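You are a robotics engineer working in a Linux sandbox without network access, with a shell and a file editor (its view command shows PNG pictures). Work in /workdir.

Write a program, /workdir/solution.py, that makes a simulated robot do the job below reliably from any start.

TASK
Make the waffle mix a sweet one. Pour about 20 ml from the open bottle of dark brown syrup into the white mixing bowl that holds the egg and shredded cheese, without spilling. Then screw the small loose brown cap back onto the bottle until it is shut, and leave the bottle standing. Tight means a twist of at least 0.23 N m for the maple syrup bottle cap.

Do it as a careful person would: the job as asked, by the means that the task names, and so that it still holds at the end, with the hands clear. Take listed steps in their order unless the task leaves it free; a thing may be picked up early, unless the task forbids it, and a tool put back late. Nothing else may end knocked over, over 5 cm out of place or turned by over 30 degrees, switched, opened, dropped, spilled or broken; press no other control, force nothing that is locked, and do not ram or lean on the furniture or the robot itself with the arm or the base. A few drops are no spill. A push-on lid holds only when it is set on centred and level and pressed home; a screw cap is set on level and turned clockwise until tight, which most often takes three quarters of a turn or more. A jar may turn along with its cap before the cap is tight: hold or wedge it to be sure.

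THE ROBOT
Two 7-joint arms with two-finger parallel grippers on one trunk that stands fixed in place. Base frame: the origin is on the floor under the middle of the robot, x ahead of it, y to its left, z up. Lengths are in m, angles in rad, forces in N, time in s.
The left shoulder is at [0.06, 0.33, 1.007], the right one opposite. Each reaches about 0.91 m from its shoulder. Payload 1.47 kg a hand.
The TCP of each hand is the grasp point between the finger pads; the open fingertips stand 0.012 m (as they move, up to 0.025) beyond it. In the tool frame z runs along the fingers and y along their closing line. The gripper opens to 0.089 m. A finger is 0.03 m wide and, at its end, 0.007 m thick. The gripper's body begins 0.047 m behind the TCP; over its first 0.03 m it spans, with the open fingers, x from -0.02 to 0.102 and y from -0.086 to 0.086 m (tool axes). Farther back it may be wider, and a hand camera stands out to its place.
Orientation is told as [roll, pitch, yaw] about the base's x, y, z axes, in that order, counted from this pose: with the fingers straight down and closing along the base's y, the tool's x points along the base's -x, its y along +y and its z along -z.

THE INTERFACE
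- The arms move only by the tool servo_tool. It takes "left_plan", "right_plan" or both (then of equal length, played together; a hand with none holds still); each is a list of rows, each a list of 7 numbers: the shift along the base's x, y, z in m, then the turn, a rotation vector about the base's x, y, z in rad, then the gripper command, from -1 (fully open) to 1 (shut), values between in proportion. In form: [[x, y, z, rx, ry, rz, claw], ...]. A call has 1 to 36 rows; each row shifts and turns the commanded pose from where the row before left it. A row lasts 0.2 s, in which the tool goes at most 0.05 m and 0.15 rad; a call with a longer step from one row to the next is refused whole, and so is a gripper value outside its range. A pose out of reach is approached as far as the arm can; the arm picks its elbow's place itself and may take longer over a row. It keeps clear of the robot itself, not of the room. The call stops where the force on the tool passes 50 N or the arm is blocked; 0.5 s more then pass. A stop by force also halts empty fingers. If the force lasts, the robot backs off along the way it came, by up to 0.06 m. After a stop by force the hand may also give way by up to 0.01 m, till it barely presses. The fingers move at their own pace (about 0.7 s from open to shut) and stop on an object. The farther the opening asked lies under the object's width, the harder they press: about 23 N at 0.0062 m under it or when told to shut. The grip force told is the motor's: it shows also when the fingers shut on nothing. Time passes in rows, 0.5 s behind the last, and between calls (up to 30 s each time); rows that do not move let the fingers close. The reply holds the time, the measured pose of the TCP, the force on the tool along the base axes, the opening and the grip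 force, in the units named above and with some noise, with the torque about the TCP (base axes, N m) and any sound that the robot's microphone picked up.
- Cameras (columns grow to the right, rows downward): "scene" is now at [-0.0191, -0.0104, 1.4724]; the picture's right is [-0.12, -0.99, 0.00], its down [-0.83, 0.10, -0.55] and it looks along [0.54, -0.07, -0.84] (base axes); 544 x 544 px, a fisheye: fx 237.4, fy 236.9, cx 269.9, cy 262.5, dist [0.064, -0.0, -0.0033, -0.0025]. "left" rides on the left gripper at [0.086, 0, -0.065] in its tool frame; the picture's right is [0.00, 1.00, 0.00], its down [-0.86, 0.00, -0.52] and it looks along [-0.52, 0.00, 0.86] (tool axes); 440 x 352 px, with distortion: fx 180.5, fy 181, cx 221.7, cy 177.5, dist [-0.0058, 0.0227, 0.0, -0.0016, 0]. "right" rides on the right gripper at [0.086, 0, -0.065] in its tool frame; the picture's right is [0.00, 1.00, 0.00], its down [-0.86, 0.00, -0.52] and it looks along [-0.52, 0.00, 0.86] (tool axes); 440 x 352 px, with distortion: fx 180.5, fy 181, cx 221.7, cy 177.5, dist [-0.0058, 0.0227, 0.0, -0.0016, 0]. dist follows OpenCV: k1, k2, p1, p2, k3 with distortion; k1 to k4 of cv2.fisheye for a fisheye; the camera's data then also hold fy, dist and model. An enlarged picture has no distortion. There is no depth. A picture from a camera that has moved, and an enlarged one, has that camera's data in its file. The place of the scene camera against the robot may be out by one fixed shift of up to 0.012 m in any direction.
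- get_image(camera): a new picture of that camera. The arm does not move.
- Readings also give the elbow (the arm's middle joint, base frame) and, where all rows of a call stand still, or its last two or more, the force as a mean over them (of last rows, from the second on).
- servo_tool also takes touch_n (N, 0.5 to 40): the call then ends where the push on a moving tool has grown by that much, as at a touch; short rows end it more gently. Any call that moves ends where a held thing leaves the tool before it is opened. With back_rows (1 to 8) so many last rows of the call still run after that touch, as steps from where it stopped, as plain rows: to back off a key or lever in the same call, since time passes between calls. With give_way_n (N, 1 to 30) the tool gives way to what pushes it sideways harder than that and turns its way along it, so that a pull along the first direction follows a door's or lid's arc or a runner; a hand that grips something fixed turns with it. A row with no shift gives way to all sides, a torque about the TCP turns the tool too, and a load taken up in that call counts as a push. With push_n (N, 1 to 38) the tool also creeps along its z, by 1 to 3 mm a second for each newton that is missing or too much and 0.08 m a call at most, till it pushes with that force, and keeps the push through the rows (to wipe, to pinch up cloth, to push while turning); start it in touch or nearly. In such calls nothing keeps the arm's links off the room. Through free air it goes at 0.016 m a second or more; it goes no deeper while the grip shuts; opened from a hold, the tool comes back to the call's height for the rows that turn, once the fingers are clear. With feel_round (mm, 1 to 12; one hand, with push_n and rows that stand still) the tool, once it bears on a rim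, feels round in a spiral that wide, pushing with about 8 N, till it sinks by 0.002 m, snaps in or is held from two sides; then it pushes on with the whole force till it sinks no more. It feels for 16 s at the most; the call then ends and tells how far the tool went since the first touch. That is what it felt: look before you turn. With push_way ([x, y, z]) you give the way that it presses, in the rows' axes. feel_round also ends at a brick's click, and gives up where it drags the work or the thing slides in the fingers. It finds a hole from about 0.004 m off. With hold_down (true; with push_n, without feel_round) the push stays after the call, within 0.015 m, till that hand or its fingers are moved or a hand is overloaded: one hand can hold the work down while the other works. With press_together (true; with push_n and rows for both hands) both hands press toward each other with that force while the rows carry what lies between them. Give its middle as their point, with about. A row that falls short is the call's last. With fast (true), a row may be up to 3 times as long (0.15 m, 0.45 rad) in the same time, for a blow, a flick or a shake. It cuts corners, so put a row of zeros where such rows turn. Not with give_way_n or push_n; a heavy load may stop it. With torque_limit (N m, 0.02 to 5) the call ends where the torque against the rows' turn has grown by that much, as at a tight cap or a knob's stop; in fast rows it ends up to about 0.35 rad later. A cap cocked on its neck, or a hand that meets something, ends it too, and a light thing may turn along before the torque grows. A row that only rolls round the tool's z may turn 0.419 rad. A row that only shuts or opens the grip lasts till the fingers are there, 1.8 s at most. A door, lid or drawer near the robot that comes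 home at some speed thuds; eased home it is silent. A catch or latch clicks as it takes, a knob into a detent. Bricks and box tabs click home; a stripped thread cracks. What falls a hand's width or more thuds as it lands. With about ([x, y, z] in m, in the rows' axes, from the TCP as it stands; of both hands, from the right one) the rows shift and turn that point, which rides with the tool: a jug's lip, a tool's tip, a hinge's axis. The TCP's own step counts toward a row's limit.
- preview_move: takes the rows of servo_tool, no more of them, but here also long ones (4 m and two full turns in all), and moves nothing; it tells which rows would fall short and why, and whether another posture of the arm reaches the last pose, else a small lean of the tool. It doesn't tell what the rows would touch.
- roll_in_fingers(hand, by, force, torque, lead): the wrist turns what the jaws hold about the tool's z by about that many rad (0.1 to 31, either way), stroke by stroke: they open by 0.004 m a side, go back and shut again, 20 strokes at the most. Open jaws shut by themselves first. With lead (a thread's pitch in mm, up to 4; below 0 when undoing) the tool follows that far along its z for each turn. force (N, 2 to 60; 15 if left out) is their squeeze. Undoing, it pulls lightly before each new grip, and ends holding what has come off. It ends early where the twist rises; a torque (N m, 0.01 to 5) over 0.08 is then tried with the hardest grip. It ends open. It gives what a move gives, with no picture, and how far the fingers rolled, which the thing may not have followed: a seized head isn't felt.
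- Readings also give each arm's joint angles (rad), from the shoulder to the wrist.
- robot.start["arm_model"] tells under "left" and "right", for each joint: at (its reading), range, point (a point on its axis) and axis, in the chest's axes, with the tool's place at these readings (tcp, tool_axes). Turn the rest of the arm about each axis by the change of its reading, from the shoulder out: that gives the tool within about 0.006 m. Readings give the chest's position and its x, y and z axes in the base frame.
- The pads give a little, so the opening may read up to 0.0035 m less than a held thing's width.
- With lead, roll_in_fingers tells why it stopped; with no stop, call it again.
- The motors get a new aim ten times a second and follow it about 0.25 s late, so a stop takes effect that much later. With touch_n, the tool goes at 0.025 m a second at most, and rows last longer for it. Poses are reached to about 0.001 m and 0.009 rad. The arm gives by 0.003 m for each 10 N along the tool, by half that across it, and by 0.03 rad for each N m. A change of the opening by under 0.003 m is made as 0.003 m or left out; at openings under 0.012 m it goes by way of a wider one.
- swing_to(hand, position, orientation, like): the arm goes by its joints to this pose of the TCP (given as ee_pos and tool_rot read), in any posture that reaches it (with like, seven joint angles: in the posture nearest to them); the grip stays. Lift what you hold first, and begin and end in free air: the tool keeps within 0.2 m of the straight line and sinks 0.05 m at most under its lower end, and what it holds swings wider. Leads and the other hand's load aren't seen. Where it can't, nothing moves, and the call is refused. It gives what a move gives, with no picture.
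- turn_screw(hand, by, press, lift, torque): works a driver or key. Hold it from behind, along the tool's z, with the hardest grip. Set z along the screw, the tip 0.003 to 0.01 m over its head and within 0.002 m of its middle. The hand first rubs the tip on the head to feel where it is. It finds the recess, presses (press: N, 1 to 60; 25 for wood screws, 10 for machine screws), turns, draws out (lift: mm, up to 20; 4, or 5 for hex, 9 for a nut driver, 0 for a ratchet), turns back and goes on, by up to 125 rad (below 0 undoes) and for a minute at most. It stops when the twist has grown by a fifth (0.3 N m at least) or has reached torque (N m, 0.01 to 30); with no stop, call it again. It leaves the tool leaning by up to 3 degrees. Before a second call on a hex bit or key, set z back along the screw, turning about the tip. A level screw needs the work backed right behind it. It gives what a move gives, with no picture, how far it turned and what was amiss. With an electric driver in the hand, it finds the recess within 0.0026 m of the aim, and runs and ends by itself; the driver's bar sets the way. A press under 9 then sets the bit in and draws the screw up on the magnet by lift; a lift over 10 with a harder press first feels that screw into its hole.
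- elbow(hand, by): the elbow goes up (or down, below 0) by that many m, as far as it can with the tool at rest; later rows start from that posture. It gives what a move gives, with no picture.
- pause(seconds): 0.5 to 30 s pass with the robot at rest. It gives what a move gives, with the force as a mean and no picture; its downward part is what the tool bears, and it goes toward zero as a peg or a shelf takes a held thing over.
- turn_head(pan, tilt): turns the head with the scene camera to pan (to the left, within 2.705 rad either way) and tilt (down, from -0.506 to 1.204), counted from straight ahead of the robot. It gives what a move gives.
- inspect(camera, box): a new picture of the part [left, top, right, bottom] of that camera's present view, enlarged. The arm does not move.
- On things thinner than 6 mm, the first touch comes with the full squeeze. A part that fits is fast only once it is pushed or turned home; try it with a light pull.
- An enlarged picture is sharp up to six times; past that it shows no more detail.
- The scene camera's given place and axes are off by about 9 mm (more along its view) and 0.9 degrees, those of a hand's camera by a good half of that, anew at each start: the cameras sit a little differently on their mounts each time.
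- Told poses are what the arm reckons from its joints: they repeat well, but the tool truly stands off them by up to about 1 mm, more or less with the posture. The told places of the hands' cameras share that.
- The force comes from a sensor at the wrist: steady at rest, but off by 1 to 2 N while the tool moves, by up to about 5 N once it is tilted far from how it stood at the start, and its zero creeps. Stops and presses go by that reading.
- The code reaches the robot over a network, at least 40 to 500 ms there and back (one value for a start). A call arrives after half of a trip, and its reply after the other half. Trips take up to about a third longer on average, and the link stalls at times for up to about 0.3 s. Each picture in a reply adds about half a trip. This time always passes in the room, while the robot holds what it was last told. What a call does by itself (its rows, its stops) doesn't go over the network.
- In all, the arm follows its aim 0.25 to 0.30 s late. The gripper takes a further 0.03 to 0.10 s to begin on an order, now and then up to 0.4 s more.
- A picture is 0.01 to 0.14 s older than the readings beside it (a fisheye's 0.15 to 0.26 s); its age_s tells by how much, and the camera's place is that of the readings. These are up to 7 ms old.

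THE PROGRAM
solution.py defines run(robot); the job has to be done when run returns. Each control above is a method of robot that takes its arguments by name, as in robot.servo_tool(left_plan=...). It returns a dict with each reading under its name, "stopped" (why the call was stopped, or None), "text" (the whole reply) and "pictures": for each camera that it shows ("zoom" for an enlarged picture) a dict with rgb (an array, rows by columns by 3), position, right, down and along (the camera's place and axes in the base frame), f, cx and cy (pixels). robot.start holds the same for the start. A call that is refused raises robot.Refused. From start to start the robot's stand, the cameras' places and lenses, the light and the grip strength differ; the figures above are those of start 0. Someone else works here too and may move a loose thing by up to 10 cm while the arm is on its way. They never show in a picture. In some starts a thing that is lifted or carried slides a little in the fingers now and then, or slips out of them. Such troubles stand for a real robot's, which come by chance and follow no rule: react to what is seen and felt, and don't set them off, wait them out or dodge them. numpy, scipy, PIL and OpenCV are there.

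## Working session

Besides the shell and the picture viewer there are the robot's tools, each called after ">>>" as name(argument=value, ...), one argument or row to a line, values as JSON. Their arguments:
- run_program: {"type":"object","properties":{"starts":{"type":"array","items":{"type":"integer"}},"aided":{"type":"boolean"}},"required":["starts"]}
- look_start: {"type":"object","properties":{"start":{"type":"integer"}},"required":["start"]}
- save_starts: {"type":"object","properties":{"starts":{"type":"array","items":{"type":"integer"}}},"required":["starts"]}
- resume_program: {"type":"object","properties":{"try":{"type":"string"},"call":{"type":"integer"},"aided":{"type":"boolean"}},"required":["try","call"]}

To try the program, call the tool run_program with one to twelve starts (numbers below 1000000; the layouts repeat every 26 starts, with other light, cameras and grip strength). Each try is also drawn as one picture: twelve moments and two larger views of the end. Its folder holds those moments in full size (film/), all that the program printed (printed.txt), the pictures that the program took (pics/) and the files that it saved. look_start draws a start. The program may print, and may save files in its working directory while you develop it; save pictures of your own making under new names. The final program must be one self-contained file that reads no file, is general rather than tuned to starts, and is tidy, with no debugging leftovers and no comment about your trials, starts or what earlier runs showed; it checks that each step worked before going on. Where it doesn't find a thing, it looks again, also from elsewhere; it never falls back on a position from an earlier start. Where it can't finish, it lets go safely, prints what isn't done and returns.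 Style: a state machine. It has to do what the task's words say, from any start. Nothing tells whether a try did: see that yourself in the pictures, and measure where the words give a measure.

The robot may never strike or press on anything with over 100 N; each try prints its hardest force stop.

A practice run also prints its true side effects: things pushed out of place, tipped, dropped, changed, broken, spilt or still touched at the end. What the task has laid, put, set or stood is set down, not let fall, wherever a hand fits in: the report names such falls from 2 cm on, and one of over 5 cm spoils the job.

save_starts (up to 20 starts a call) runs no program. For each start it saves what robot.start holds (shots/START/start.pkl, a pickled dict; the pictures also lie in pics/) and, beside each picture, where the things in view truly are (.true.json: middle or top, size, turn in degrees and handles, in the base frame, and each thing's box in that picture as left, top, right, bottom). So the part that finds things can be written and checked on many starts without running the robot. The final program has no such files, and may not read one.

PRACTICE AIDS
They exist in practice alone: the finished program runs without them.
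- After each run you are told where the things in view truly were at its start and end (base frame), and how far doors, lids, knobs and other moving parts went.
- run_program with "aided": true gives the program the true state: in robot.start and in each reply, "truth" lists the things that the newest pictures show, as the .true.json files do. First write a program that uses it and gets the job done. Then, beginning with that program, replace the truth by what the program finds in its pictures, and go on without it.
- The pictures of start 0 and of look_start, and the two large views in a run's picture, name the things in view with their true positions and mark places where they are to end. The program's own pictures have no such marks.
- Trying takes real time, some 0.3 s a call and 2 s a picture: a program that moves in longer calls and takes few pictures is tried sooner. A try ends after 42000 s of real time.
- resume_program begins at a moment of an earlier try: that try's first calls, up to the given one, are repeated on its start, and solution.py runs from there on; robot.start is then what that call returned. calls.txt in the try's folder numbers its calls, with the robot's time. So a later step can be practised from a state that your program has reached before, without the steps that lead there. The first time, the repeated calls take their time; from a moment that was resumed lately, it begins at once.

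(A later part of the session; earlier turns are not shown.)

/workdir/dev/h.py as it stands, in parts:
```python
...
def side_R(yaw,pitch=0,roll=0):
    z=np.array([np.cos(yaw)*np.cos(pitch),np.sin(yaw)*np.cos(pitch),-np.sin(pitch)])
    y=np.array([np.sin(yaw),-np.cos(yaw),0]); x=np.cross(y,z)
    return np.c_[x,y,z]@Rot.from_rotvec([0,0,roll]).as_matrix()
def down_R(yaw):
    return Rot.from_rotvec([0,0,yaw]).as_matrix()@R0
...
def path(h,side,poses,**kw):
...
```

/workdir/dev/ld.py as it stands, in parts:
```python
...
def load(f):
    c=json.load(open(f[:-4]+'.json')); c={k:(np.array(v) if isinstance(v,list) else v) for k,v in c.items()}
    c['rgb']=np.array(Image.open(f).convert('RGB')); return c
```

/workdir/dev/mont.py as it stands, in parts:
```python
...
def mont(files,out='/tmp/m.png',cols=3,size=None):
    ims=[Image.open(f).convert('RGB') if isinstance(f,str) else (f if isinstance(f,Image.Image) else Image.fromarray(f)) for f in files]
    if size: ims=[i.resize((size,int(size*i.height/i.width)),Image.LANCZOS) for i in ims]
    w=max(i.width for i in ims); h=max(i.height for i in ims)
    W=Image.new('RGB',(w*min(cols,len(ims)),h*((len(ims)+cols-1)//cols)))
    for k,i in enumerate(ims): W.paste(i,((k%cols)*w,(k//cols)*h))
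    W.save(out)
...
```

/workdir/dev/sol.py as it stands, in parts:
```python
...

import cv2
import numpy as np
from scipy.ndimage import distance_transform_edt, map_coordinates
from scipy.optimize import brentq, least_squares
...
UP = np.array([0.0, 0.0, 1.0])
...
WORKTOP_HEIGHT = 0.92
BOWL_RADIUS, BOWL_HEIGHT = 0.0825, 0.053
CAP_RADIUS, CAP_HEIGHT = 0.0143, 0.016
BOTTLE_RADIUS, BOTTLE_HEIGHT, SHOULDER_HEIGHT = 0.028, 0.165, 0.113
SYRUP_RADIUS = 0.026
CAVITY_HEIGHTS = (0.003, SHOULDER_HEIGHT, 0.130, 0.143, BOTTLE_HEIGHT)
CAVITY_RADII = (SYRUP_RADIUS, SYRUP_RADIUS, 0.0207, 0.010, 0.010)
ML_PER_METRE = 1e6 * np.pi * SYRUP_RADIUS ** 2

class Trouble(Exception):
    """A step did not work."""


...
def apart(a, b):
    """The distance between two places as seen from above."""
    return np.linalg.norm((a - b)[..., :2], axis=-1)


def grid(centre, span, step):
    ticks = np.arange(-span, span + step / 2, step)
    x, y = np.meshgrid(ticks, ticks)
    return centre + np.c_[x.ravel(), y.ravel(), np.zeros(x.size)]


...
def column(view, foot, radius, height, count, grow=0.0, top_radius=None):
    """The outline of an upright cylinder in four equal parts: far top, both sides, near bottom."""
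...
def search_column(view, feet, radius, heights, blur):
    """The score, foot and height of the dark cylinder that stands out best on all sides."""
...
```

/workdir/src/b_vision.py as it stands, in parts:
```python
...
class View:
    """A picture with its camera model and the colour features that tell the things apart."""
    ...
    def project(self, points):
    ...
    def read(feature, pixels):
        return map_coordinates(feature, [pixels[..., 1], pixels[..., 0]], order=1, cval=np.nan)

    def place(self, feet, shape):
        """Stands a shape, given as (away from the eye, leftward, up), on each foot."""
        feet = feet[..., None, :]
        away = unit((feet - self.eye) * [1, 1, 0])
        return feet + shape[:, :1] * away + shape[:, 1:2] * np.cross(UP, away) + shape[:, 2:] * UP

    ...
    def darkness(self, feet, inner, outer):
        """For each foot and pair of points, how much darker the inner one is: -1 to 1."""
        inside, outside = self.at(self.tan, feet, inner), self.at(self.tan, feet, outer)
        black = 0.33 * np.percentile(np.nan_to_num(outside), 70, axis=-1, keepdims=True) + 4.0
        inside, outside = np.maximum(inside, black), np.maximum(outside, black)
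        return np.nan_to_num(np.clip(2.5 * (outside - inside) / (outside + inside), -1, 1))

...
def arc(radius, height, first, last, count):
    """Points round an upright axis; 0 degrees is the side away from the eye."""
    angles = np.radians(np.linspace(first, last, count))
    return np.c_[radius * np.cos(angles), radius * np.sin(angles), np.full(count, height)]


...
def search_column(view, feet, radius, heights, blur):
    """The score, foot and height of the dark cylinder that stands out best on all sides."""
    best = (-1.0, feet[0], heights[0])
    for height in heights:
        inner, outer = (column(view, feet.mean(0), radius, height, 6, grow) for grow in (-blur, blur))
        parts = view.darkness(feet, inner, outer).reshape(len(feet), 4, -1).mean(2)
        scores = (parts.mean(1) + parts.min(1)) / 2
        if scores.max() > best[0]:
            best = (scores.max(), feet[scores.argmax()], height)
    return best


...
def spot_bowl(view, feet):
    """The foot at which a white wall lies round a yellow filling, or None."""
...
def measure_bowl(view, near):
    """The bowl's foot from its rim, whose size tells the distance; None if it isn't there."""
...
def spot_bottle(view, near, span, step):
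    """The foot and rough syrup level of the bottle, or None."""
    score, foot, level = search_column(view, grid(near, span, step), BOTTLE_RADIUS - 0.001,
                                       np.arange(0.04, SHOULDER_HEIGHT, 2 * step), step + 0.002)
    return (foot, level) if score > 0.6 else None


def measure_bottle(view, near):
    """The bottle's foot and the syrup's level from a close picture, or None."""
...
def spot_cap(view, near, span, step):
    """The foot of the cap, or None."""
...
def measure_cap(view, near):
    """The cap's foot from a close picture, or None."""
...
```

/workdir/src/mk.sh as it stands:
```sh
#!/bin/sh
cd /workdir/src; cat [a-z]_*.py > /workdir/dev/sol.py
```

```bash
cd /workdir/src; python - <<'EOF'
s=open('a_head.py').read()
s=s.replace('''import cv2
import numpy as np
''','''from collections import Counter
from enum import Enum, auto

import cv2
import numpy as np
''')
s=s.replace('''

class Trouble''','''
# The job
DOSE, DOSE_SLACK = 20.0, 1.5
TIGHT_TORQUE = 0.35

# The robot
LEFT_SHOULDER, RIGHT_SHOULDER = np.array([0.06, 0.33, 1.007]), np.array([0.06, -0.33, 1.007])
LEFT_REACH, RIGHT_REACH = 0.592, 0.83
FULL_OPENING = 0.089
TOOL_AT_ZERO = np.diag([-1.0, 1.0, -1.0])
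GRIP_HEIGHT, CARRY_HEIGHT, POUR_HEIGHT = 0.08, 0.155, 0.135
CAP_BELOW_TCP = 0.027


class Trouble''')
open('a_head.py','w').write(s)
s=open('b_vision.py').read()
s=s.replace('''        parts = view.darkness(feet, inner, outer).reshape(len(feet), 4, -1).mean(2)
        scores = (parts.mean(1) + parts.min(1)) / 2
''','''        darkness = view.darkness(feet, inner, outer)
        scores = (darkness.mean(1) + np.percentile(darkness, 15, axis=1)) / 2
''')
s+='''def syrup_drop(view, foot, level):
    """How far the syrup's far edge lies below where it is expected; infinite if it isn't seen."""
    drops = np.arange(-0.02, 0.07, 0.001)
    inner, outer = (arc(SYRUP_RADIUS + grow, level + grow, -50, 50, 14) for grow in (-0.001, 0.001))
    scores = view.darkness(foot - drops[:, None] * UP, inner, outer).mean(1)
    return np.median(drops[scores > 0.9 * scores.max()]) if scores.max() > 0.45 else np.inf


def bare_room(view, feet, bowl):
    """For a square grid of feet, how far the bare surface that the bowl stands on reaches round each."""
    pixels = view.project(feet)
    yellow, red = view.read(view.yellow, pixels), view.read(view.red, pixels)
    beside = (np.abs(apart(feet, bowl) - BOWL_RADIUS - 0.035) < 0.015) & np.isfinite(yellow)
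    if not beside.any():
        return np.zeros(len(feet))
    alike = ((np.abs(yellow / np.median(yellow[beside]) - 1) < 0.45)
             & (np.abs(red - np.median(red[beside])) < 0.16))
    side = int(round(np.sqrt(len(feet))))
    bare = cv2.medianBlur(alike.reshape(side, side).astype(np.uint8), 3)
    return distance_transform_edt(np.pad(bare, 1))[1:-1, 1:-1].ravel() * apart(feet[0], feet[1])


'''
open('b_vision.py','w').write(s)
EOF
cat > c_pour.py <<'EOF'
# ---------------------------------------------------------------- pouring


def brimming_tilt(level):
    """The tilt at which syrup that stood at this level reaches the bottle's lip."""
    heights, slab = np.linspace(CAVITY_HEIGHTS[0], BOTTLE_HEIGHT, 400, retstep=True)
    radii = np.interp(heights, CAVITY_HEIGHTS, CAVITY_RADII)
    volume = np.sum(np.pi * radii ** 2 * np.clip((level - heights) / slab + 0.5, 0, 1))

    def surplus(tilt):
        dry = np.clip((CAVITY_RADII[-1] - (BOTTLE_HEIGHT - heights) / np.tan(tilt)) / radii, -1, 1)
        return volume - np.sum(radii ** 2 * (np.arccos(dry) - dry * np.sqrt(1 - dry ** 2)))

    return brentq(surplus, 0.3, 2.5)


def plan_dip(level, millilitres):
    """How far past the brimming tilt to dip, and for how many rows, to let this much out."""
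    return np.radians(7.0), max(0, int(round(millilitres / 6.5 / 0.2)))


EOF
cat > d_hand.py <<'EOF'
# ---------------------------------------------------------------- moving


def heading(yaw):
    return np.array([np.cos(yaw), np.sin(yaw), 0.0])


def bearing(origin, target):
    return np.arctan2(target[1] - origin[1], target[0] - origin[0])


def sideways(yaw, pitch=0.0, tilt=0.0):
    """Tool axes pointing along `yaw` with the camera on top, dipped by `pitch`, tipped left by `tilt`."""
    level = np.array([[0.0, 0.0, 1.0], [0.0, -1.0, 0.0], [1.0, 0.0, 0.0]])
    return Rotation.from_euler("xyz", [-tilt, pitch, yaw]).as_matrix() @ level


def downward(yaw):
    """Tool axes pointing down, with the camera looking toward `yaw`."""
    return Rotation.from_euler("z", yaw).as_matrix() @ TOOL_AT_ZERO


class Hand:
    """One arm with its gripper and camera."""

    def __init__(self, robot, side):
        self.robot, self.side = robot, side
        self.reply = robot.start
        self.claw = -1.0
        self.camera_error = np.zeros(3)

    @property
    def position(self):
        return np.array(self.reply[self.side + "_ee_pos"])

    @property
    def axes(self):
        return Rotation.from_euler("xyz", self.reply[self.side + "_tool_rot"]).as_matrix() @ TOOL_AT_ZERO

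    def holds(self, radius):
        return self.claw > 0 and abs(self.reply[self.side + "_opening"] - 2 * radius + 0.001) < 0.004

    def send(self, steps, **options):
        """Plays (shift, turn) steps as rows; gives the reason if they were cut short."""
        rows = [[*map(float, shift), *map(float, turn), self.claw] for shift, turn in steps]
        for first in range(0, len(rows), 36):
            self.reply = self.robot.servo_tool(**{self.side + "_plan": rows[first:first + 36]}, **options)
            if self.reply["stopped"]:
                break
        return self.reply["stopped"]

    def steps_to(self, position, axes=None, pace=0.025):
        shift = position - self.position
        turn = np.zeros(3) if axes is None else Rotation.from_matrix(axes @ self.axes.T).as_rotvec()
        count = int(np.ceil(max(np.linalg.norm(shift) / pace, np.linalg.norm(turn) / 0.1, 1)))
        return [(shift / count, turn / count)] * count

    def move(self, position, axes=None, pace=0.025):
        stopped = self.send(self.steps_to(position, axes, pace))
        if stopped or np.linalg.norm(self.position - position) > 0.005:
            raise Trouble(f"the {self.side} hand did not arrive: {stopped or 'out of reach'}")

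    def rise_to(self, height):
        if height > self.position[2]:
            self.send(self.steps_to(np.r_[self.position[:2], height], pace=0.015))

    def swing(self, position, axes, posture):
        angles = Rotation.from_matrix(axes @ TOOL_AT_ZERO).as_euler("xyz")
        self.reply = self.robot.swing_to(hand=self.side, position=position, orientation=angles.tolist(), like=posture)

    def grip(self, opening):
        self.claw = 1 - 2 * opening / FULL_OPENING
        self.send([(np.zeros(3), np.zeros(3))])

    def touch_down(self, lowest, pace=0.002):
        """Lowers the tool till it meets something; False if it comes down to `lowest` freely."""
        return bool(self.send(self.steps_to(np.r_[self.position[:2], lowest], pace=pace), touch_n=3))

    def look(self):
        return self.view(self.robot.get_image(camera=self.side)["pictures"][self.side])

    def enlarge(self, box):
        return self.view(self.robot.inspect(camera=self.side, box=box)["pictures"]["zoom"])

    def view(self, picture):
        return View(picture, self.axes @ self.camera_error)

    def calibrate(self, sightings, weights):
        """Corrects the camera's place from (tool axes, foot) sightings of one thing; gives its true foot.

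        The camera's error turns with the tool and the thing does not, which tells the two apart.
        """
        axes, foot = sightings[-1]
        turned = np.vstack([weight * (axes - other) for weight, (other, _) in zip(weights, sightings)])
        shifted = np.hstack([weight * (other - foot) for weight, (_, other) in zip(weights, sightings)])
        error = np.linalg.lstsq(turned, shifted, rcond=0.02)[0]
        if np.linalg.norm(error) > 0.03 or np.abs(turned @ error - shifted).max() > 0.004:
            raise Trouble("the looks from different sides disagree")
        self.camera_error += error
        return foot + axes @ error


EOF
cat > e_job.py <<'EOF'
# ---------------------------------------------------------------- the job


class State(Enum):
    SURVEY = auto()
    GAUGE = auto()
    POUR = auto()
    FETCH_CAP = auto()
    CHOOSE_STAND = auto()
    BRING_BOTTLE = auto()
    HOLD_BOTTLE = auto()
    SEAT_CAP = auto()
    TIGHTEN = auto()
    RETURN_BOTTLE = auto()
    RECOVER = auto()
    FINISH = auto()


class Job:
    """The state machine: each state is the method of its name and gives the next state."""

    MOST_VISITS = 10

    def __init__(self, robot):
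        self.robot = robot
        self.left, self.right = Hand(robot, "left"), Hand(robot, "right")
        self.bowl = self.bottle = self.cap = None
        self.home = self.stand = None
        self.scene_error = None
        self.full_level = self.level = None
        self.carrying = self.seated = self.tight = False

    @property
    def poured(self):
        return 0.0 if self.level is None else (self.full_level - self.level) * ML_PER_METRE

    def run(self):
        state, visits = State.SURVEY, Counter()
        while state is not None:
            visits[state] += 1
            if visits[state] > self.MOST_VISITS:
                state = State.FINISH
            try:
                state = getattr(self, state.name.lower())()
            except (Trouble, self.robot.Refused) as trouble:
                print(f"{state.name}: {trouble}")
                state = None if state is State.FINISH else State.RECOVER
        self.report()

    # ---- states

    def survey(self):
        """Takes the arms out of the view and finds the three things with the head camera."""
        self.left.swing([0.42, 0.36, 1.2], downward(-np.pi / 2), [0, -0.2, 0, 1.3, 0, 1.5, 1.6])
        self.right.swing([0.5, -0.3, 1.17], sideways(-0.2), [0.3, -0.5, 0, 2.5, -2.5, 0.7, 2.6])
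        for pan in (0.0, 0.5, -0.5):
            self.robot.turn_head(pan=pan, tilt=0.62)
            view = self.find_bowl(0.7 * heading(pan) + WORKTOP_HEIGHT * UP, 0.45)
            spotted = view and spot_bottle(view, self.bowl, 0.28, 0.006)
            if spotted:
                self.bottle = (spot_bottle(view, spotted[0], 0.02, 0.002) or spotted)[0]
                self.cap = spot_cap(view, self.bowl, 0.28, 0.003)
                return State.GAUGE
        raise Trouble("the bowl and the bottle are not to be seen")

    def gauge(self):
        """Reads the syrup's level in the standing bottle, and so how much has been poured."""
        if self.scene_error is None:
            self.calibrate_on_bottle()
        self.level = self.sight_bottle()
        self.home = self.bottle
        self.full_level = self.full_level or self.level
        return State.POUR if self.poured < DOSE - DOSE_SLACK else State.FETCH_CAP

    def pour(self):
        """Tips the bottle over the bowl just long enough for a little less than is missing."""
        self.lift_bottle()
        if self.find_bowl(self.bowl, 0.13) is None:
            raise Trouble("the bowl is not to be seen")
        right, yaw = self.right, self.bottle_yaw()
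        above_home = right.position
        beside_bowl = self.bowl - 0.095 * heading(yaw + np.pi / 2) + POUR_HEIGHT * UP
        margin = np.radians(6)
        right.move(beside_bowl, sideways(yaw, tilt=brimming_tilt(self.level) - margin), pace=0.015)
        if not right.holds(BOTTLE_RADIUS):
            raise Trouble("the bottle has shifted in the fingers")
        dip, rows = plan_dip(self.level, self.aim())
        still, turn = np.zeros(3), -heading(yaw) * (margin + dip) / 3
        right.send([(still, turn)] * 3 + [(still, still)] * rows + [(still, -turn)] * 3)
        right.move(beside_bowl + 0.01 * UP, sideways(yaw, tilt=np.radians(60)))
        self.robot.pause(seconds=3)
        right.move(above_home, sideways(yaw), pace=0.015)
        self.set_bottle_down(self.bottle)
        return State.GAUGE

    def aim(self):
        missing = DOSE - self.poured
        return 0.85 * missing

    def fetch_cap(self):
        """Takes the cap from above, centred on the tool's axis."""
        left = self.left
        self.find_cap()
        yaw = np.clip(bearing(self.cap, self.bowl), -2.3, -0.8)
        left.grip(0.052)
        self.sight_cap(yaw, 0.13)
        swivel = 0.9 if yaw < -1.2 else -0.9
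        sightings = [(self.sight_cap(turned, 0.085), left.axes)[::-1] for turned in (yaw + swivel, yaw)]
        self.cap = left.calibrate(sightings, [1.0])
        left.move(self.cap + 0.05 * UP, downward(yaw))
        if not left.touch_down(self.cap[2] - 0.005):
            raise Trouble("there is no surface beside the cap")
        left.move(np.r_[self.cap[:2], left.position[2] + 0.0045], downward(yaw))
        left.grip(0.0)
        left.move(left.position + 0.06 * UP, pace=0.015)
        self.check_cap()
        return State.CHOOSE_STAND

    def choose_stand(self):
        """Looks for a bare place on the board where both hands can work on the bottle."""
        toward_cap = heading(bearing(LEFT_SHOULDER, self.cap))
        lookout = LEFT_SHOULDER * [1, 1, 0] + (LEFT_REACH - 0.02) * toward_cap + [0, 0.03, self.home[2] + 0.185]
        self.left.move(lookout, downward(-np.pi / 2))
        self.find_bowl(self.bowl, 0.13)
        feet = grid(np.r_[lookout[:2], self.cap[2]], 0.2, 0.002)
        room = bare_room(self.left.look(), feet, self.bowl)
        usable = ((apart(feet, LEFT_SHOULDER) < LEFT_REACH) & (apart(feet, RIGHT_SHOULDER) < RIGHT_REACH)
                  & (apart(feet, self.bowl) > BOWL_RADIUS + 0.065) & (room > BOTTLE_RADIUS))
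        if not usable.any():
            raise Trouble("there is no room to stand the bottle within reach of both hands")
        best = np.argmax(np.where(usable, np.minimum(room, 0.055) - 0.05 * apart(feet, LEFT_SHOULDER), -1))
        self.stand = np.r_[feet[best, :2], self.home[2]]
        self.left.move(self.stand + [-0.02, 0.13, 0.21], downward(self.bottle_yaw(self.stand) - np.pi / 2))
        self.check_cap()
        return State.BRING_BOTTLE

    def bring_bottle(self):
        self.sight_bottle()
        self.home = self.bottle
        self.carry_bottle(self.stand)
        return State.HOLD_BOTTLE

    def hold_bottle(self):
        """Takes a fresh grip on the standing bottle, so that it is upright and can't turn."""
        self.sight_bottle()
        self.grip_bottle()
        return State.SEAT_CAP

    def seat_cap(self):
        """Feels the height of the mouth beside its middle, then lets the cap down over the neck."""
        left = self.left
        self.check_cap()
        axes = left.axes
        across = self.right.axes[:, 1]
        neck = self.bottle + across * np.dot(self.right.position - self.bottle, across)
        on_mouth = neck + (BOTTLE_HEIGHT + CAP_BELOW_TCP) * UP
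        left.move(on_mouth - 0.007 * axes[:, 1] + 0.016 * UP, axes)
        if not left.touch_down(on_mouth[2] - 0.02):
            raise Trouble("the cap does not meet the bottle's mouth")
        on_mouth[2] = left.position[2]
        for nudge in ([0, 0, 0], [0, 0.004, 0], [0, -0.004, 0], [0.004, 0, 0], [-0.004, 0, 0]):
            left.rise_to(on_mouth[2] + 0.004)
            left.move(on_mouth + axes @ nudge + 0.004 * UP, axes)
            left.touch_down(on_mouth[2] - 0.016)
            if left.position[2] > on_mouth[2] - 0.006:
                left.send([(np.zeros(3), np.zeros(3))] * 5, push_n=8, feel_round=6)
            self.check_cap()
            if left.position[2] < on_mouth[2] - 0.006:
                self.seated = True
                return State.TIGHTEN
        raise Trouble("the cap does not go over the neck")

    def tighten(self):
        """Screws the cap down till the twist rises."""
        left = self.left
        rolled = 0.0
        for _ in range(3):
            left.reply = self.robot.roll_in_fingers(hand="left", by=12, force=15, torque=TIGHT_TORQUE, lead=3)
            left.claw = 1 - 2 * left.reply["left_opening"] / FULL_OPENING
            rolled += left.reply["fingers rolled"]
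            if "torque asked" in (left.reply["stopped"] or ""):
                self.tight = True
                break
        if not self.tight:
            raise Trouble("the cap does not come tight")
        self.withdraw_left()
        return State.RETURN_BOTTLE

    def return_bottle(self):
        """Stands the bottle back where it was found."""
        if not self.right.holds(BOTTLE_RADIUS):
            self.sight_bottle()
        self.carry_bottle(self.home)
        self.sight_bottle()
        return State.FINISH if self.tight else State.GAUGE

    def recover(self):
        """Puts the bottle down if it is held, clears the hands and picks the step to go on with."""
        if self.carrying:
            self.set_bottle_down(self.bottle)
        if self.scene_error is None:
            return State.SURVEY
        return State.GAUGE

    def finish(self):
        """Leaves nothing held and takes the hands away."""
        if self.carrying:
            self.set_bottle_down(self.bottle)
        right = self.right
        right.grip(FULL_OPENING)
        right.move(right.position - 0.1 * right.axes[:, 2] + 0.06 * UP)

    def report(self):
        print(f"Poured {self.poured:.1f} ml." if abs(self.poured - DOSE) < 2 * DOSE_SLACK
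              else f"Not done: {self.poured:.1f} ml are poured instead of {DOSE:.0f}.")
        print("The cap is tight." if self.tight else "Not done: the cap is not screwed on.")

    # ---- looking

    def find_bowl(self, near, span):
        """Updates the bowl's place from the head camera; gives an enlarged view round it, or None."""
        shift = 0.0 if self.scene_error is None else self.scene_error
        view = View(self.robot.get_image(camera="scene")["pictures"]["scene"], shift)
        spotted = spot_bowl(view, grid(near, span, 0.008))
        if spotted is None:
            return None
        box = view.box(view.place(spotted, arc(0.3, 0.05, 0, 330, 12)), 1.0)
        view = View(self.robot.inspect(camera="scene", box=box)["pictures"]["zoom"], shift)
        foot = measure_bowl(view, spotted)
        if foot is None:
            return None
        self.bowl = foot
        return view

    def find_cap(self):
        view = self.find_bowl(self.bowl, 0.13)
        self.cap = view and spot_cap(view, self.bowl, 0.28, 0.003)
        if self.cap is None:
            raise Trouble("the cap is not to be seen")

    def bottle_yaw(self, foot=None):
        """The way in which the right hand comes at a bottle there, with its wrist clear of the bowl."""
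        foot = self.bottle if foot is None else foot
        for yaw in bearing(RIGHT_SHOULDER, foot) + np.arange(-0.3, 0.7, 0.05):
            wrist = foot - np.linspace(0.06, 0.3, 13)[:, None] * heading(yaw)
            if apart(wrist, self.bowl).min() > BOWL_RADIUS + 0.055:
                break
        return yaw

    def look_at_bottle(self, back, height, swivel=0.0, pitch=0.0):
        """Brings the right camera before the bottle and gives its rough foot there, with the view."""
        yaw = self.bottle_yaw() + swivel
        self.right.move(self.bottle - back * heading(yaw) + height * UP, sideways(yaw, pitch))
        view = self.right.look()
        spotted = spot_bottle(view, self.bottle, 0.13, 0.005)
        if spotted is None:
            raise Trouble("the bottle is not where it was")
        return spotted[0], view

    def sight_bottle(self, back=0.06, height=0.13, swivel=0.0, pitch=0.0):
        """Measures the bottle's foot from close by and gives the syrup's level."""
        for _ in range(3):
            foot, view = self.look_at_bottle(back, height, swivel, pitch)
            bounds = np.vstack([arc(BOTTLE_RADIUS, rise, 0, 315, 8) for rise in (0.0, SHOULDER_HEIGHT)])
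            measured = measure_bottle(self.right.enlarge(view.box(view.place(foot, bounds), 1.12)), foot)
            expected, self.bottle = self.bottle, foot if measured is None else measured[0]
            if measured and apart(self.bottle, expected) < 0.02:
                return measured[1]
        raise Trouble("the bottle can't be measured")

    def calibrate_on_bottle(self):
        """Learns the errors of the right camera and the head camera from three looks at the bottle."""
        from_head = self.bottle
        self.bottle, _ = self.look_at_bottle(0.17, 0.2, pitch=0.2)
        sightings = []
        for stance in ((0.085, 0.165, 0.0, 0.5), (0.06, 0.13, 0.8, 0.0), (0.06, 0.13, 0.0, 0.0)):
            self.sight_bottle(*stance)
            sightings.append((self.right.axes, self.bottle))
        self.bottle = self.right.calibrate(sightings, [0.3, 1.0])
        self.scene_error = self.bottle - from_head
        self.bowl = self.bowl + self.scene_error

    def sight_cap(self, yaw, height):
        """Measures the cap's foot from above."""
        for _ in range(3):
            self.left.move(self.cap + height * UP, downward(yaw))
            view = self.left.look()
            foot = spot_cap(view, self.cap, 0.04, 0.002)
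            if foot is None:
                break
            bounds = view.place(foot, arc(CAP_RADIUS, CAP_HEIGHT / 2, 0, 315, 8))
            measured = measure_cap(self.left.enlarge(view.box(bounds, 2.4)), foot)
            expected, self.cap = self.cap, foot if measured is None else measured
            if measured is not None and apart(self.cap, expected) < 0.015:
                return self.cap
        raise Trouble("the cap is not where it was")

    # ---- handling

    def check_bottle(self, slack):
        """Makes sure that the bottle stands between the right hand's fingers at the usual height."""
        foot = self.right.position + 0.002 * self.right.axes[:, 2] - GRIP_HEIGHT * UP
        if abs(syrup_drop(self.right.look(), foot, self.level)) > slack:
            raise Trouble("the bottle is not in its place between the fingers")

    def check_cap(self):
        if not self.left.holds(CAP_RADIUS):
            raise Trouble("the cap is not in the fingers")

    def grip_bottle(self):
        right, yaw = self.right, self.bottle_yaw()
        right.move(self.bottle - 0.002 * heading(yaw) + GRIP_HEIGHT * UP, sideways(yaw), pace=0.015)
        self.check_bottle(0.008)
        right.grip(0.0)
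        if not right.holds(BOTTLE_RADIUS):
            raise Trouble("the fingers did not close on the bottle")

    def lift_bottle(self):
        if not self.right.holds(BOTTLE_RADIUS):
            self.grip_bottle()
        self.carrying = True
        self.right.move(self.right.position + (CARRY_HEIGHT - GRIP_HEIGHT) * UP, pace=0.015)
        if not self.right.holds(BOTTLE_RADIUS):
            raise Trouble("the bottle slipped out of the fingers")
        self.check_bottle(0.009)

    def carry_bottle(self, foot):
        self.lift_bottle()
        self.set_bottle_down(foot)

    def set_bottle_down(self, foot):
        """Lowers the bottle by touch onto this place and lets go."""
        right, yaw = self.right, self.bottle_yaw(foot)
        if right.holds(BOTTLE_RADIUS):
            right.move(np.r_[foot[:2], right.position[2]] - 0.002 * heading(yaw), sideways(yaw), pace=0.015)
            self.bottle = foot
            if not right.touch_down(foot[2] + GRIP_HEIGHT - 0.02, pace=0.004):
                raise Trouble("the bottle does not meet the board")
        right.grip(FULL_OPENING)
        self.carrying = False

    def withdraw_left(self):
        left = self.left
        left.grip(0.055)
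        left.rise_to(self.bottle[2] + BOTTLE_HEIGHT + 0.04)
        left.move(left.position + [-0.1, 0.16, 0.04])


def run(robot):
    Job(robot).run()
EOF
./mk.sh; cd ../dev; cat > wrap.py <<'EOF'
"""dev wrapper: logs calls, compares with truth"""
import sys,pickle,json,importlib,warnings,traceback; sys.path.insert(0,'/workdir/dev')
import numpy as np
import sol
from sol import *
BN,WN,CN='maple syrup bottle','white mixing bowl','maple syrup bottle cap'
np.set_printoptions(precision=1,suppress=True,linewidth=200)
class Spy:
    def __init__(s,robot):
        s.r=robot; s.start=robot.start; s.Refused=robot.Refused; s.log=[]; s.truth={}; s.tag=''; s.last=robot.start; s.note(robot.start); s.lines=[]; s.first={}; s.n=0
    def note(s,d):
        for x in d.get('truth') or []: s.truth[x['name']]=x
        if 'left_ee_pos' in d: s.last=d
    def __getattr__(s,name):
        f=getattr(s.r,name)
        def call(**kw):
            d=f(**kw); s.note(d); s.n+=1
            e=dict(n=s.n,tag=s.tag,call=name,kw=kw,truth=json.loads(json.dumps(s.truth)),seen=[x['name'] for x in d.get('truth') or []],read={k:v for k,v in d.items() if k not in('pictures','truth','arm_model')})
            for k,p in (d.get('pictures') or {}).items(): e['pic']=p; e['cam']=k
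            s.log.append(e)
            snd=[l for l in d.get('text','').split('\n') if 'sound' in l]
            if snd: s.say('SOUND',s.n,s.tag,snd)
            return d
        return call
    def say(s,*a,loud=True):
        line=' '.join(str(x) for x in a); s.lines.append(line)
        if loud: print(line)
    def foot(s,n):
        t=s.truth.get(n)
        if t is None: return np.full(3,np.nan)
        return np.array(t['centre'])-[0,0,{BN:0.0825,WN:0.0265,CN:0.008}[n]]
def tagged(cls):
    for st in State:
        name=st.name.lower()
        def mk(name):
            base=getattr(cls,name)
            def f(self):
                self.robot.tag=name; self.robot.say('--',name,self.robot.n,self.robot.last['time_s'],loud=False)
                return base(self)
            return f
        setattr(cls,name,mk(name))
    return cls
class Dev(Job):
    def calibrate_on_bottle(s):
        super().calibrate_on_bottle(); r=s.robot
        r.say('cal R',s.right.camera_error*1000,'bottle err',(s.bottle-r.foot(BN))*1000,'bowl err',(s.bowl-r.foot(WN))*1000)
    def gauge(s):
        before=s.level; n=super().gauge(); r=s.robot
        r.say(f'gauge level {s.level*1000:.1f} poured {s.poured:.1f}',(s.bottle-r.foot(BN))*1000,loud=True); return n
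    def fetch_cap(s):
        n=super().fetch_cap(); r=s.robot; s.left.look()
        r.say('cal L',s.left.camera_error*1000,'cap in tool',(r.foot(CN)-s.left.position)@s.left.axes*1000); return n
    def choose_stand(s):
        n=super().choose_stand(); s.robot.say('stand',(s.stand-s.robot.foot(WN))*1000); return n
    def hold_bottle(s):
        n=super().hold_bottle(); r=s.robot; s.right.look(); r.say('hold err',(s.bottle-r.foot(BN))*1000); return n
    def seat_cap(s):
        r=s.robot; k=len(r.log)
        try: return super().seat_cap()
        finally:
            feels=[e for e in r.log[k:] if 'feel_round' in e['kw']]
            zs=[e['read']['left_ee_pos'] for e in r.log[k:] if 'touch_n' in e['kw'] or 'feel_round' in e['kw']]
            s.left.look(); s.right.look()
            r.say('seat feels',len(feels),[(np.array(z)-s.bottle-[0,0,0.192])*1000 for z in zs],'cap-bottle',(r.foot(CN)-r.foot(BN))*1000,r.truth[CN]['tilt'])
    def withdraw_left(s):
        r=s.robot; d=s.left.reply; s.left.look(); s.right.look()
        r.say('rolled',d.get('fingers rolled'),d['stopped'],'cap-bottle',(r.foot(CN)-r.foot(BN))*1000); super().withdraw_left()
def go(robot,cls=Dev):
    spy=Spy(robot)
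    class T(cls): pass
    try: tagged(T)(spy).run()
    finally:
        pickle.dump(spy.log,open('log.pkl','wb')); open('dev.txt','w').write('\n'.join(spy.lines)+'\n')
EOF
cat > ../solution.py <<'EOF'
import sys; sys.path.insert(0,'/workdir/dev')
from wrap import *
def run(robot): go(robot)
EOF
python t8.py; python -c "
from sol import *; from h import side_R,down_R
print(np.abs(sideways(0.3,0.2,0.5)-side_R(0.3,0.2,-0.5)).max(), np.abs(downward(0.3)-down_R(0.3)).max())
print(np.degrees([brimming_tilt(x) for x in (0.0851,0.0713,0.0459)]))"
```

```text
011_start1 SB 0.81 [12.  6.] 0.088 | 0.61 [-240.  108.] SC 0.85 [ 0. -6.] 0.016 | 0.55 [276. 237.]
    RB 0.93 [10.  5.] 0.080 | 0.58 [45.  0.] LC 0.65 [6. 0.] 0.016 | 0.49 [-102.   46.]
011_start2 SB 0.79 [0. 6.] 0.088 | 0.55 [-288.  108.] SC 0.85 [ 9. -3.] 0.016 | 0.54 [300. 240.]
    RB 0.82 [ 5. -5.] 0.090 | 0.59 [50. -5.] LC 0.81 [ 2. -4.] 0.016 | 0.41 [-54. -66.]
011_start3 SB 0.76 [-6.  6.] 0.076 | 0.65 [-288.   42.] SC 0.81 [ 9. -3.] 0.016 | 0.53 [-294. -138.]
    RB 0.82 [ -5. -10.] 0.070 | 0.57 [35. -5.] LC 0.75 [0. 6.] 0.016 | 0.67 [-108.   44.]
011_start4 SB 0.78 [12.  6.] 0.088 | 0.66 [-240.  108.] SC 0.84 [-3. -6.] 0.016 | 0.53 [288. 243.]
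    RB 0.85 [15.  0.] 0.090 | 0.69 [30.  0.] LC 0.78 [6. 4.] 0.016 | 0.36 [-48. -60.]
011_start5 SB 0.78 [0. 0.] 0.100 | 0.62 [24.  0.] SC 0.84 [-3. -6.] 0.016 | 0.56 [288. 240.]
    RB 0.84 [0. 5.] 0.090 | 0.56 [35.  5.] LC 0.79 [0. 4.] 0.016 | 0.56 [-106.   50.]
011_start6 SB 0.77 [-6.  6.] 0.076 | 0.62 [-282.   36.] SC 0.80 [12.  0.] 0.016 | 0.55 [297. 246.]
    RB 0.89 [10. 10.] 0.070 | 0.61 [45. 10.] LC 0.72 [-2. -4.] 0.016 | 0.48 [-110.   40.]
011_start7 SB 0.79 [12.  0.] 0.076 | 0.63 [-228.  102.] SC 0.80 [-3. -3.] 0.016 | 0.52 [297. 252.]
    RB 0.84 [0. 0.] 0.070 | 0.55 [50. -5.] LC 0.77 [0. 8.] 0.016 | 0.48 [-102.   48.]
011_start8 SB 0.84 [0. 0.] 0.088 | 0.56 [-258.  102.] SC 0.87 [-3. -3.] 0.016 | 0.53 [300. 252.]
    RB 0.89 [10.  5.] 0.090 | 0.54 [45.  0.] LC 0.78 [2. 0.] 0.016 | 0.43 [-60. -64.]
013_start11 SB 0.77 [6. 6.] 0.088 | 0.55 [-282.  114.] SC 0.83 [ 6. -3.] 0.016 | 0.57 [285. 243.]
013_start12 SB 0.82 [-6.  0.] 0.088 | 0.63 [-282.   42.] SC 0.84 [ 9. -3.] 0.016 | 0.59 [15.  0.]
1.1102230246251565e-16 0.0
[80.66363029 83.26936467 87.97644511]
```

>>> run_program(
  starts=[13,14],
  aided=true,
)

```text
start 13: the program ran to its end; ended at 172 s after 162 calls; force stops 0; side effects: none; picture: runs/014_start13/film.png
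truly, at the start (base frame, m): maple syrup bottle middle [0.7, -0.13, 1.016], turned -90.0 degrees; white mixing bowl middle [0.665, 0.019, 0.961], turned -90.0 degrees; maple syrup bottle cap middle [0.63, 0.15, 0.942], turned -90.0 degrees
truly, at the end (base frame, m): maple syrup bottle middle [0.7, -0.13, 1.016], turned -90.0 degrees; white mixing bowl middle [0.665, 0.019, 0.961], turned -90.0 degrees; steel fork middle [0.602, -0.203, 0.942], turned 74.0 degrees; wooden chopping board middle [0.721, -0.066, 0.924], turned -90.0 degrees; steel spoon middle [0.773, -0.199, 0.942], turned 12.0 degrees; waffle maker switch middle [0.772, 0.019, 0.952], slid to 0.0 (shut 0.0, open 0.012); maple syrup bottle cap middle [0.63, 0.15, 0.942], turned -90.0 degrees; mini waffle maker middle [0.82, 0.074, 0.964], turned -56.0 degrees
truly, parts that move: fourth counter drawer slides from 0 (shut) to 380 (open) mm: 0 at the start, 0 to 0 on the way, 0 at the end; waffle maker lid turns from 0 (shut) to 114 (open) degrees: 114 at the start, 114 to 114 on the way, 114 at the end; waffle maker switch slides from 0 (shut) to 12 (open) mm: 0 at the start, 0 to 0 on the way, 0 at the end
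/workdir/dev/wrap.py:39: UserWarning: Gimbal lock detected. Setting third angle to zero since it is not possible to uniquely determine all angles.
  return base(self)
GAUGE: the bottle can't be measured
GAUGE: the bottle can't be measured
GAUGE: the bottle can't be measured
GAUGE: the bottle can't be measured
GAUGE: the bottle can't be measured
GAUGE: the bottle can't be measured
GAUGE: the bottle can't be measured
GAUGE: the bottle can't be measured
GAUGE: the bottle can't be measured
GAUGE: the bottle can't be measured
Not done: 0.0 ml are poured instead of 20.
Not done: the cap is not screwed on.

start 14: the program ran to its end; ended at 210 s after 176 calls; force stops 0; side effects: none; picture: runs/014_start14/film.png
truly, at the start (base frame, m): maple syrup bottle middle [0.75, -0.13, 1.016], turned -90.0 degrees; white mixing bowl middle [0.715, 0.019, 0.961], turned -90.0 degrees
truly, at the end (base frame, m): maple syrup bottle middle [0.748, -0.13, 1.016], turned -78.0 degrees; white mixing bowl middle [0.715, 0.019, 0.961], turned -90.0 degrees; steel fork middle [0.652, -0.203, 0.942], turned 74.0 degrees; wooden chopping board middle [0.771, -0.066, 0.924], turned -90.0 degrees; maple syrup bottle cap middle [0.612, 0.288, 0.922], turned -88.0 degrees; steel spoon middle [0.823, -0.199, 0.942], turned 12.0 degrees; mini waffle maker middle [0.87, 0.074, 0.964], turned -56.0 degrees; fourth counter drawer middle [0.808, -0.124, 0.758], slid to 0.0 (shut 0.0, open 0.38); waffle maker lid middle [0.96, 0.135, 1.044], turned to 114.0 degrees (shut 0.0, open 114.0); shredded cheese bag middle [1.012, -0.056, 1.027]
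truly, parts that move: fourth counter drawer slides from 0 (shut) to 380 (open) mm: 0 at the start, 0 to 0 on the way, 0 at the end; waffle maker lid turns from 0 (shut) to 114 (open) degrees: 114 at the start, 114 to 114 on the way, 114 at the end; waffle maker switch slides from 0 (shut) to 12 (open) mm: 0 at the start, 0 to 0 on the way, 0 at the end; third counter drawer slides from 0 (shut) to 380 (open) mm: 0 at the start, 0 to 0 on the way, 0 at the end
/workdir/dev/wrap.py:39: UserWarning: Gimbal lock detected. Setting third angle to zero since it is not possible to uniquely determine all angles.
  return base(self)
GAUGE: the bottle can't be measured
GAUGE: the bottle can't be measured
GAUGE: the bottle can't be measured
GAUGE: the bottle can't be measured
GAUGE: the bottle can't be measured
cal R [-4.4  2.3 -1.4] bottle err [0.  0.5 5.1] bowl err [-3.  -2.5  4.1]
gauge level 70.5 poured 0.0 [0.1 0.5 5.1]
gauge level 61.3 poured 19.5 [0.5 0.8 4.9]
cal L [7.3 3.6 0. ] cap in tool [-1.2  0.3 26. ]
stand [-85.4 154.4   3.9]
BRING_BOTTLE: the bottle is not in its place between the fingers
gauge level 61.5 poured 19.2 [-0.  1.  5.]
FETCH_CAP: the cap is not where it was
gauge level 61.5 poured 19.2 [0.  1.  4.6]
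FETCH_CAP: the cap is not to be seen
gauge level 61.4 poured 19.3 [0.  0.8 4.9]
FETCH_CAP: the cap is not to be seen
Poured 19.3 ml.
Not done: the cap is not screwed on.
```

```bash
cd /workdir/dev; cat > lg.py <<'EOF'
import pickle,glob,numpy as np
BN,WN,CN='maple syrup bottle','white mixing bowl','maple syrup bottle cap'
def logs(pat):
    out={}
    for f in sorted(glob.glob(f'/workdir/runs/{pat}/log.pkl')):
        out[f.split('/')[-2]]=pickle.load(open(f,'rb'))
    return out
def each(pat):
    for f in sorted(glob.glob(f'/workdir/runs/{pat}/log.pkl')):
        yield f.split('/')[-2],pickle.load(open(f,'rb'))
def one(pat): return next(each(pat))[1]
def get(log,tag):
    for e in log:
        if e['tag']==tag: return e
def foot(e,n):
    t=e['truth'].get(n)
    return None if t is None else np.array(t['centre'])-[0,0,{BN:0.0825,WN:0.0265,CN:0.008}[n]]
def pics(log,tag=None,cam=None,call=None):
    return [e for e in log if 'pic' in e and (tag is None or e['tag']==tag) and (cam is None or e['kw'].get('camera')==cam) and (call is None or e['call']==call)]
def lab(e,size=None):
    import cv2
    im=e['pic']['rgb'].copy(); cv2.putText(im,f"{e['n']} {e['tag']}",(4,16),0,0.55,(0,255,255),2); return im
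EOF
python -c "
from lg import *; from mont import *
a=pics(one('014_start13'),cam='right')[:5]; l=one('014_start14'); b=pics(l,'bring_bottle',cam='right')+pics(l,'choose_stand',cam='left')
c=[e for e in pics(l,'gauge',cam='right') if e['n']>70][:7]
print([e['n'] for e in pics(l,'gauge',cam='right')])
mont([lab(e) for e in a+b+c[-2:]],cols=4)
"
```

```text
[7, 9, 10, 12, 13, 15, 16, 23, 25, 26, 28, 29, 31, 32, 39, 41, 42, 44, 45, 47, 48, 55, 57, 58, 60, 61, 63, 64, 71, 73, 74, 76, 77, 79, 80, 87, 89, 90, 92, 93, 95, 96, 98, 99, 116, 117, 153, 154, 168, 169, 172, 173]
```

View /tmp/m.png

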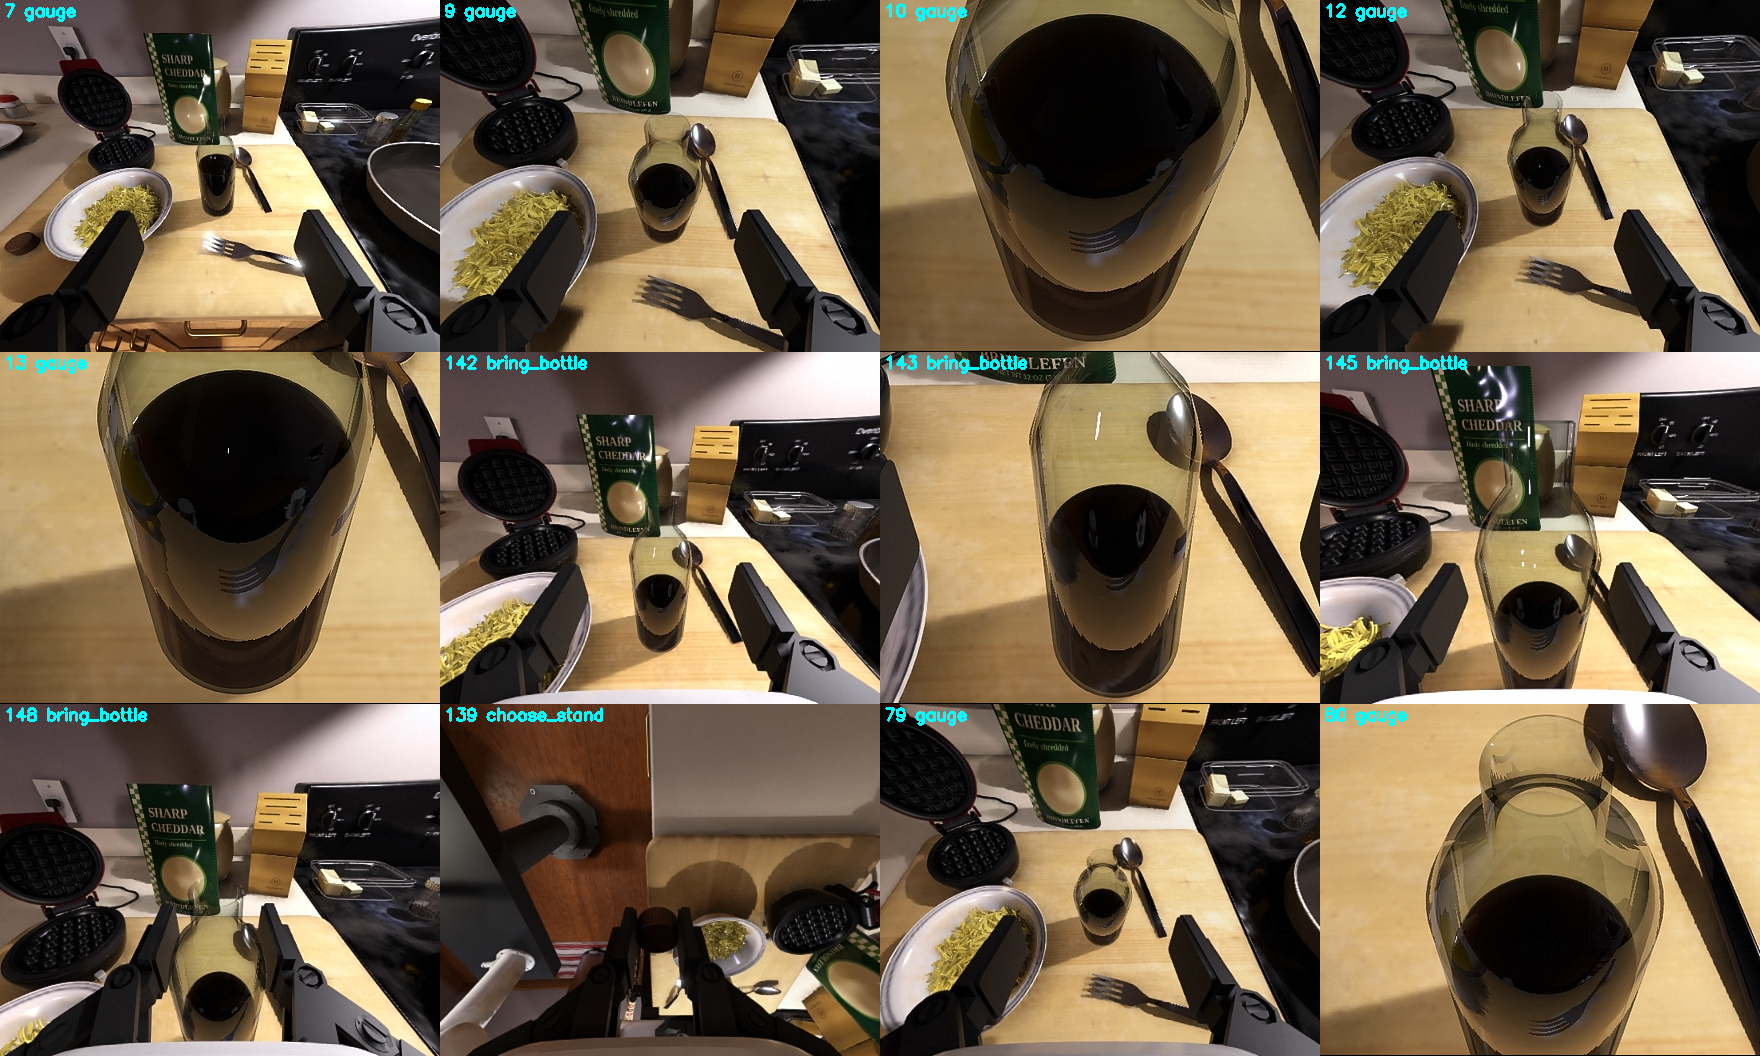

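```bash
cd /workdir/dev; cat > t9.py <<'EOF'
from sol import *; from lg import *; from mont import *
np.set_printoptions(precision=2,suppress=True,linewidth=160)
ims=[]
for k,ns in (('014_start13',(9,10,12,13)),('014_start14',(79,80,9,10))):
  log=one(k)
  for e in log:
    if e['n'] in ns:
        v=View(e['pic']); B=foot(e,BN)
        for dz in (-0.02,0,0.02):
            step=0.005 if e['call']=='get_image' else 0.0025
            s,f,h=search_column(v,grid(B+[0,0,dz],0.05,step),0.027,np.arange(0.04,SHOULDER_HEIGHT,2*step),step+0.002)
            m=measure_bottle(v,f) if e['call']=='inspect' else None
            print(k,e['n'],dz,round(s,2),(f-B)*1000,round(h,3),None if m is None else ((m[0]-B)*1000,round(m[1],4)))
            if dz==0 and e['call']=='inspect':
                im=e['pic']['rgb'].copy()
                for g,c in ((-0.0045,(255,0,0)),(0.0045,(0,255,0))):
                    for u in v.project(v.place(f,column(v,f,0.027,h,6,g))): cv2.circle(im,(int(u[0]),int(u[1])),2,c,-1)
                ims.append(im)
mont(ims,cols=4)
EOF
python t9.py
```

```text
014_start13 9 -0.02 0.68 [  5.  -0. -20.] 0.11 None
014_start13 9 0 0.72 [0. 5. 0.] 0.1 None
014_start13 9 0.02 0.8 [25.  5. 20.] 0.04 None
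014_start13 10 -0.02 0.67 [  7.5   2.5 -20. ] 0.11 (array([ 0.24,  2.51, 13.84]), np.float64(0.0913))
014_start13 10 0 0.63 [5.  2.5 0. ] 0.09 (array([ 0.24,  2.51, 13.84]), np.float64(0.0913))
014_start13 10 0.02 0.65 [ 2.5  5.  20. ] 0.075 (array([ 0.24,  2.51, 13.84]), np.float64(0.0913))
014_start13 12 -0.02 0.82 [ 15.   5. -20.] 0.1 None
014_start13 12 0 0.79 [5. 5. 0.] 0.09 None
014_start13 12 0.02 0.79 [ 0.  5. 20.] 0.08 None
014_start13 13 -0.02 0.7 [ 10.    2.5 -20. ] 0.11 (array([ 0.52,  2.52, 13.14]), np.float64(0.0918))
014_start13 13 0 0.77 [7.5 2.5 0. ] 0.09 (array([ 0.52,  2.52, 13.14]), np.float64(0.0918))
014_start13 13 0.02 0.76 [ 2.5  2.5 20. ] 0.08 (array([ 0.52,  2.52, 13.14]), np.float64(0.0919))
014_start14 9 -0.02 0.75 [  5.   5. -20.] 0.1 None
014_start14 9 0 0.75 [0. 5. 0.] 0.09 None
014_start14 9 0.02 0.74 [-5.  5. 20.] 0.08 None
014_start14 10 -0.02 0.69 [  7.5   5.  -20. ] 0.09 (array([3.17, 3.01, 6.98]), np.float64(0.0708))
014_start14 10 0 0.67 [5. 5. 0.] 0.07 (array([3.17, 3.01, 6.98]), np.float64(0.0708))
014_start14 10 0.02 0.67 [ 0.  5. 20.] 0.065 (array([3.17, 3.01, 6.98]), np.float64(0.0708))
014_start14 79 -0.02 0.78 [ 35.   5. -20.] 0.04 None
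014_start14 79 0 0.71 [0. 5. 0.] 0.09 None
014_start14 79 0.02 0.71 [ 0.  5. 20.] 0.07 None
014_start14 80 -0.02 0.53 [ 30.   5. -20.] 0.05 None
014_start14 80 0 0.67 [27.5  5.   0. ] 0.04 None
014_start14 80 0.02 0.45 [22.5  5.  20. ] 0.085 None
```

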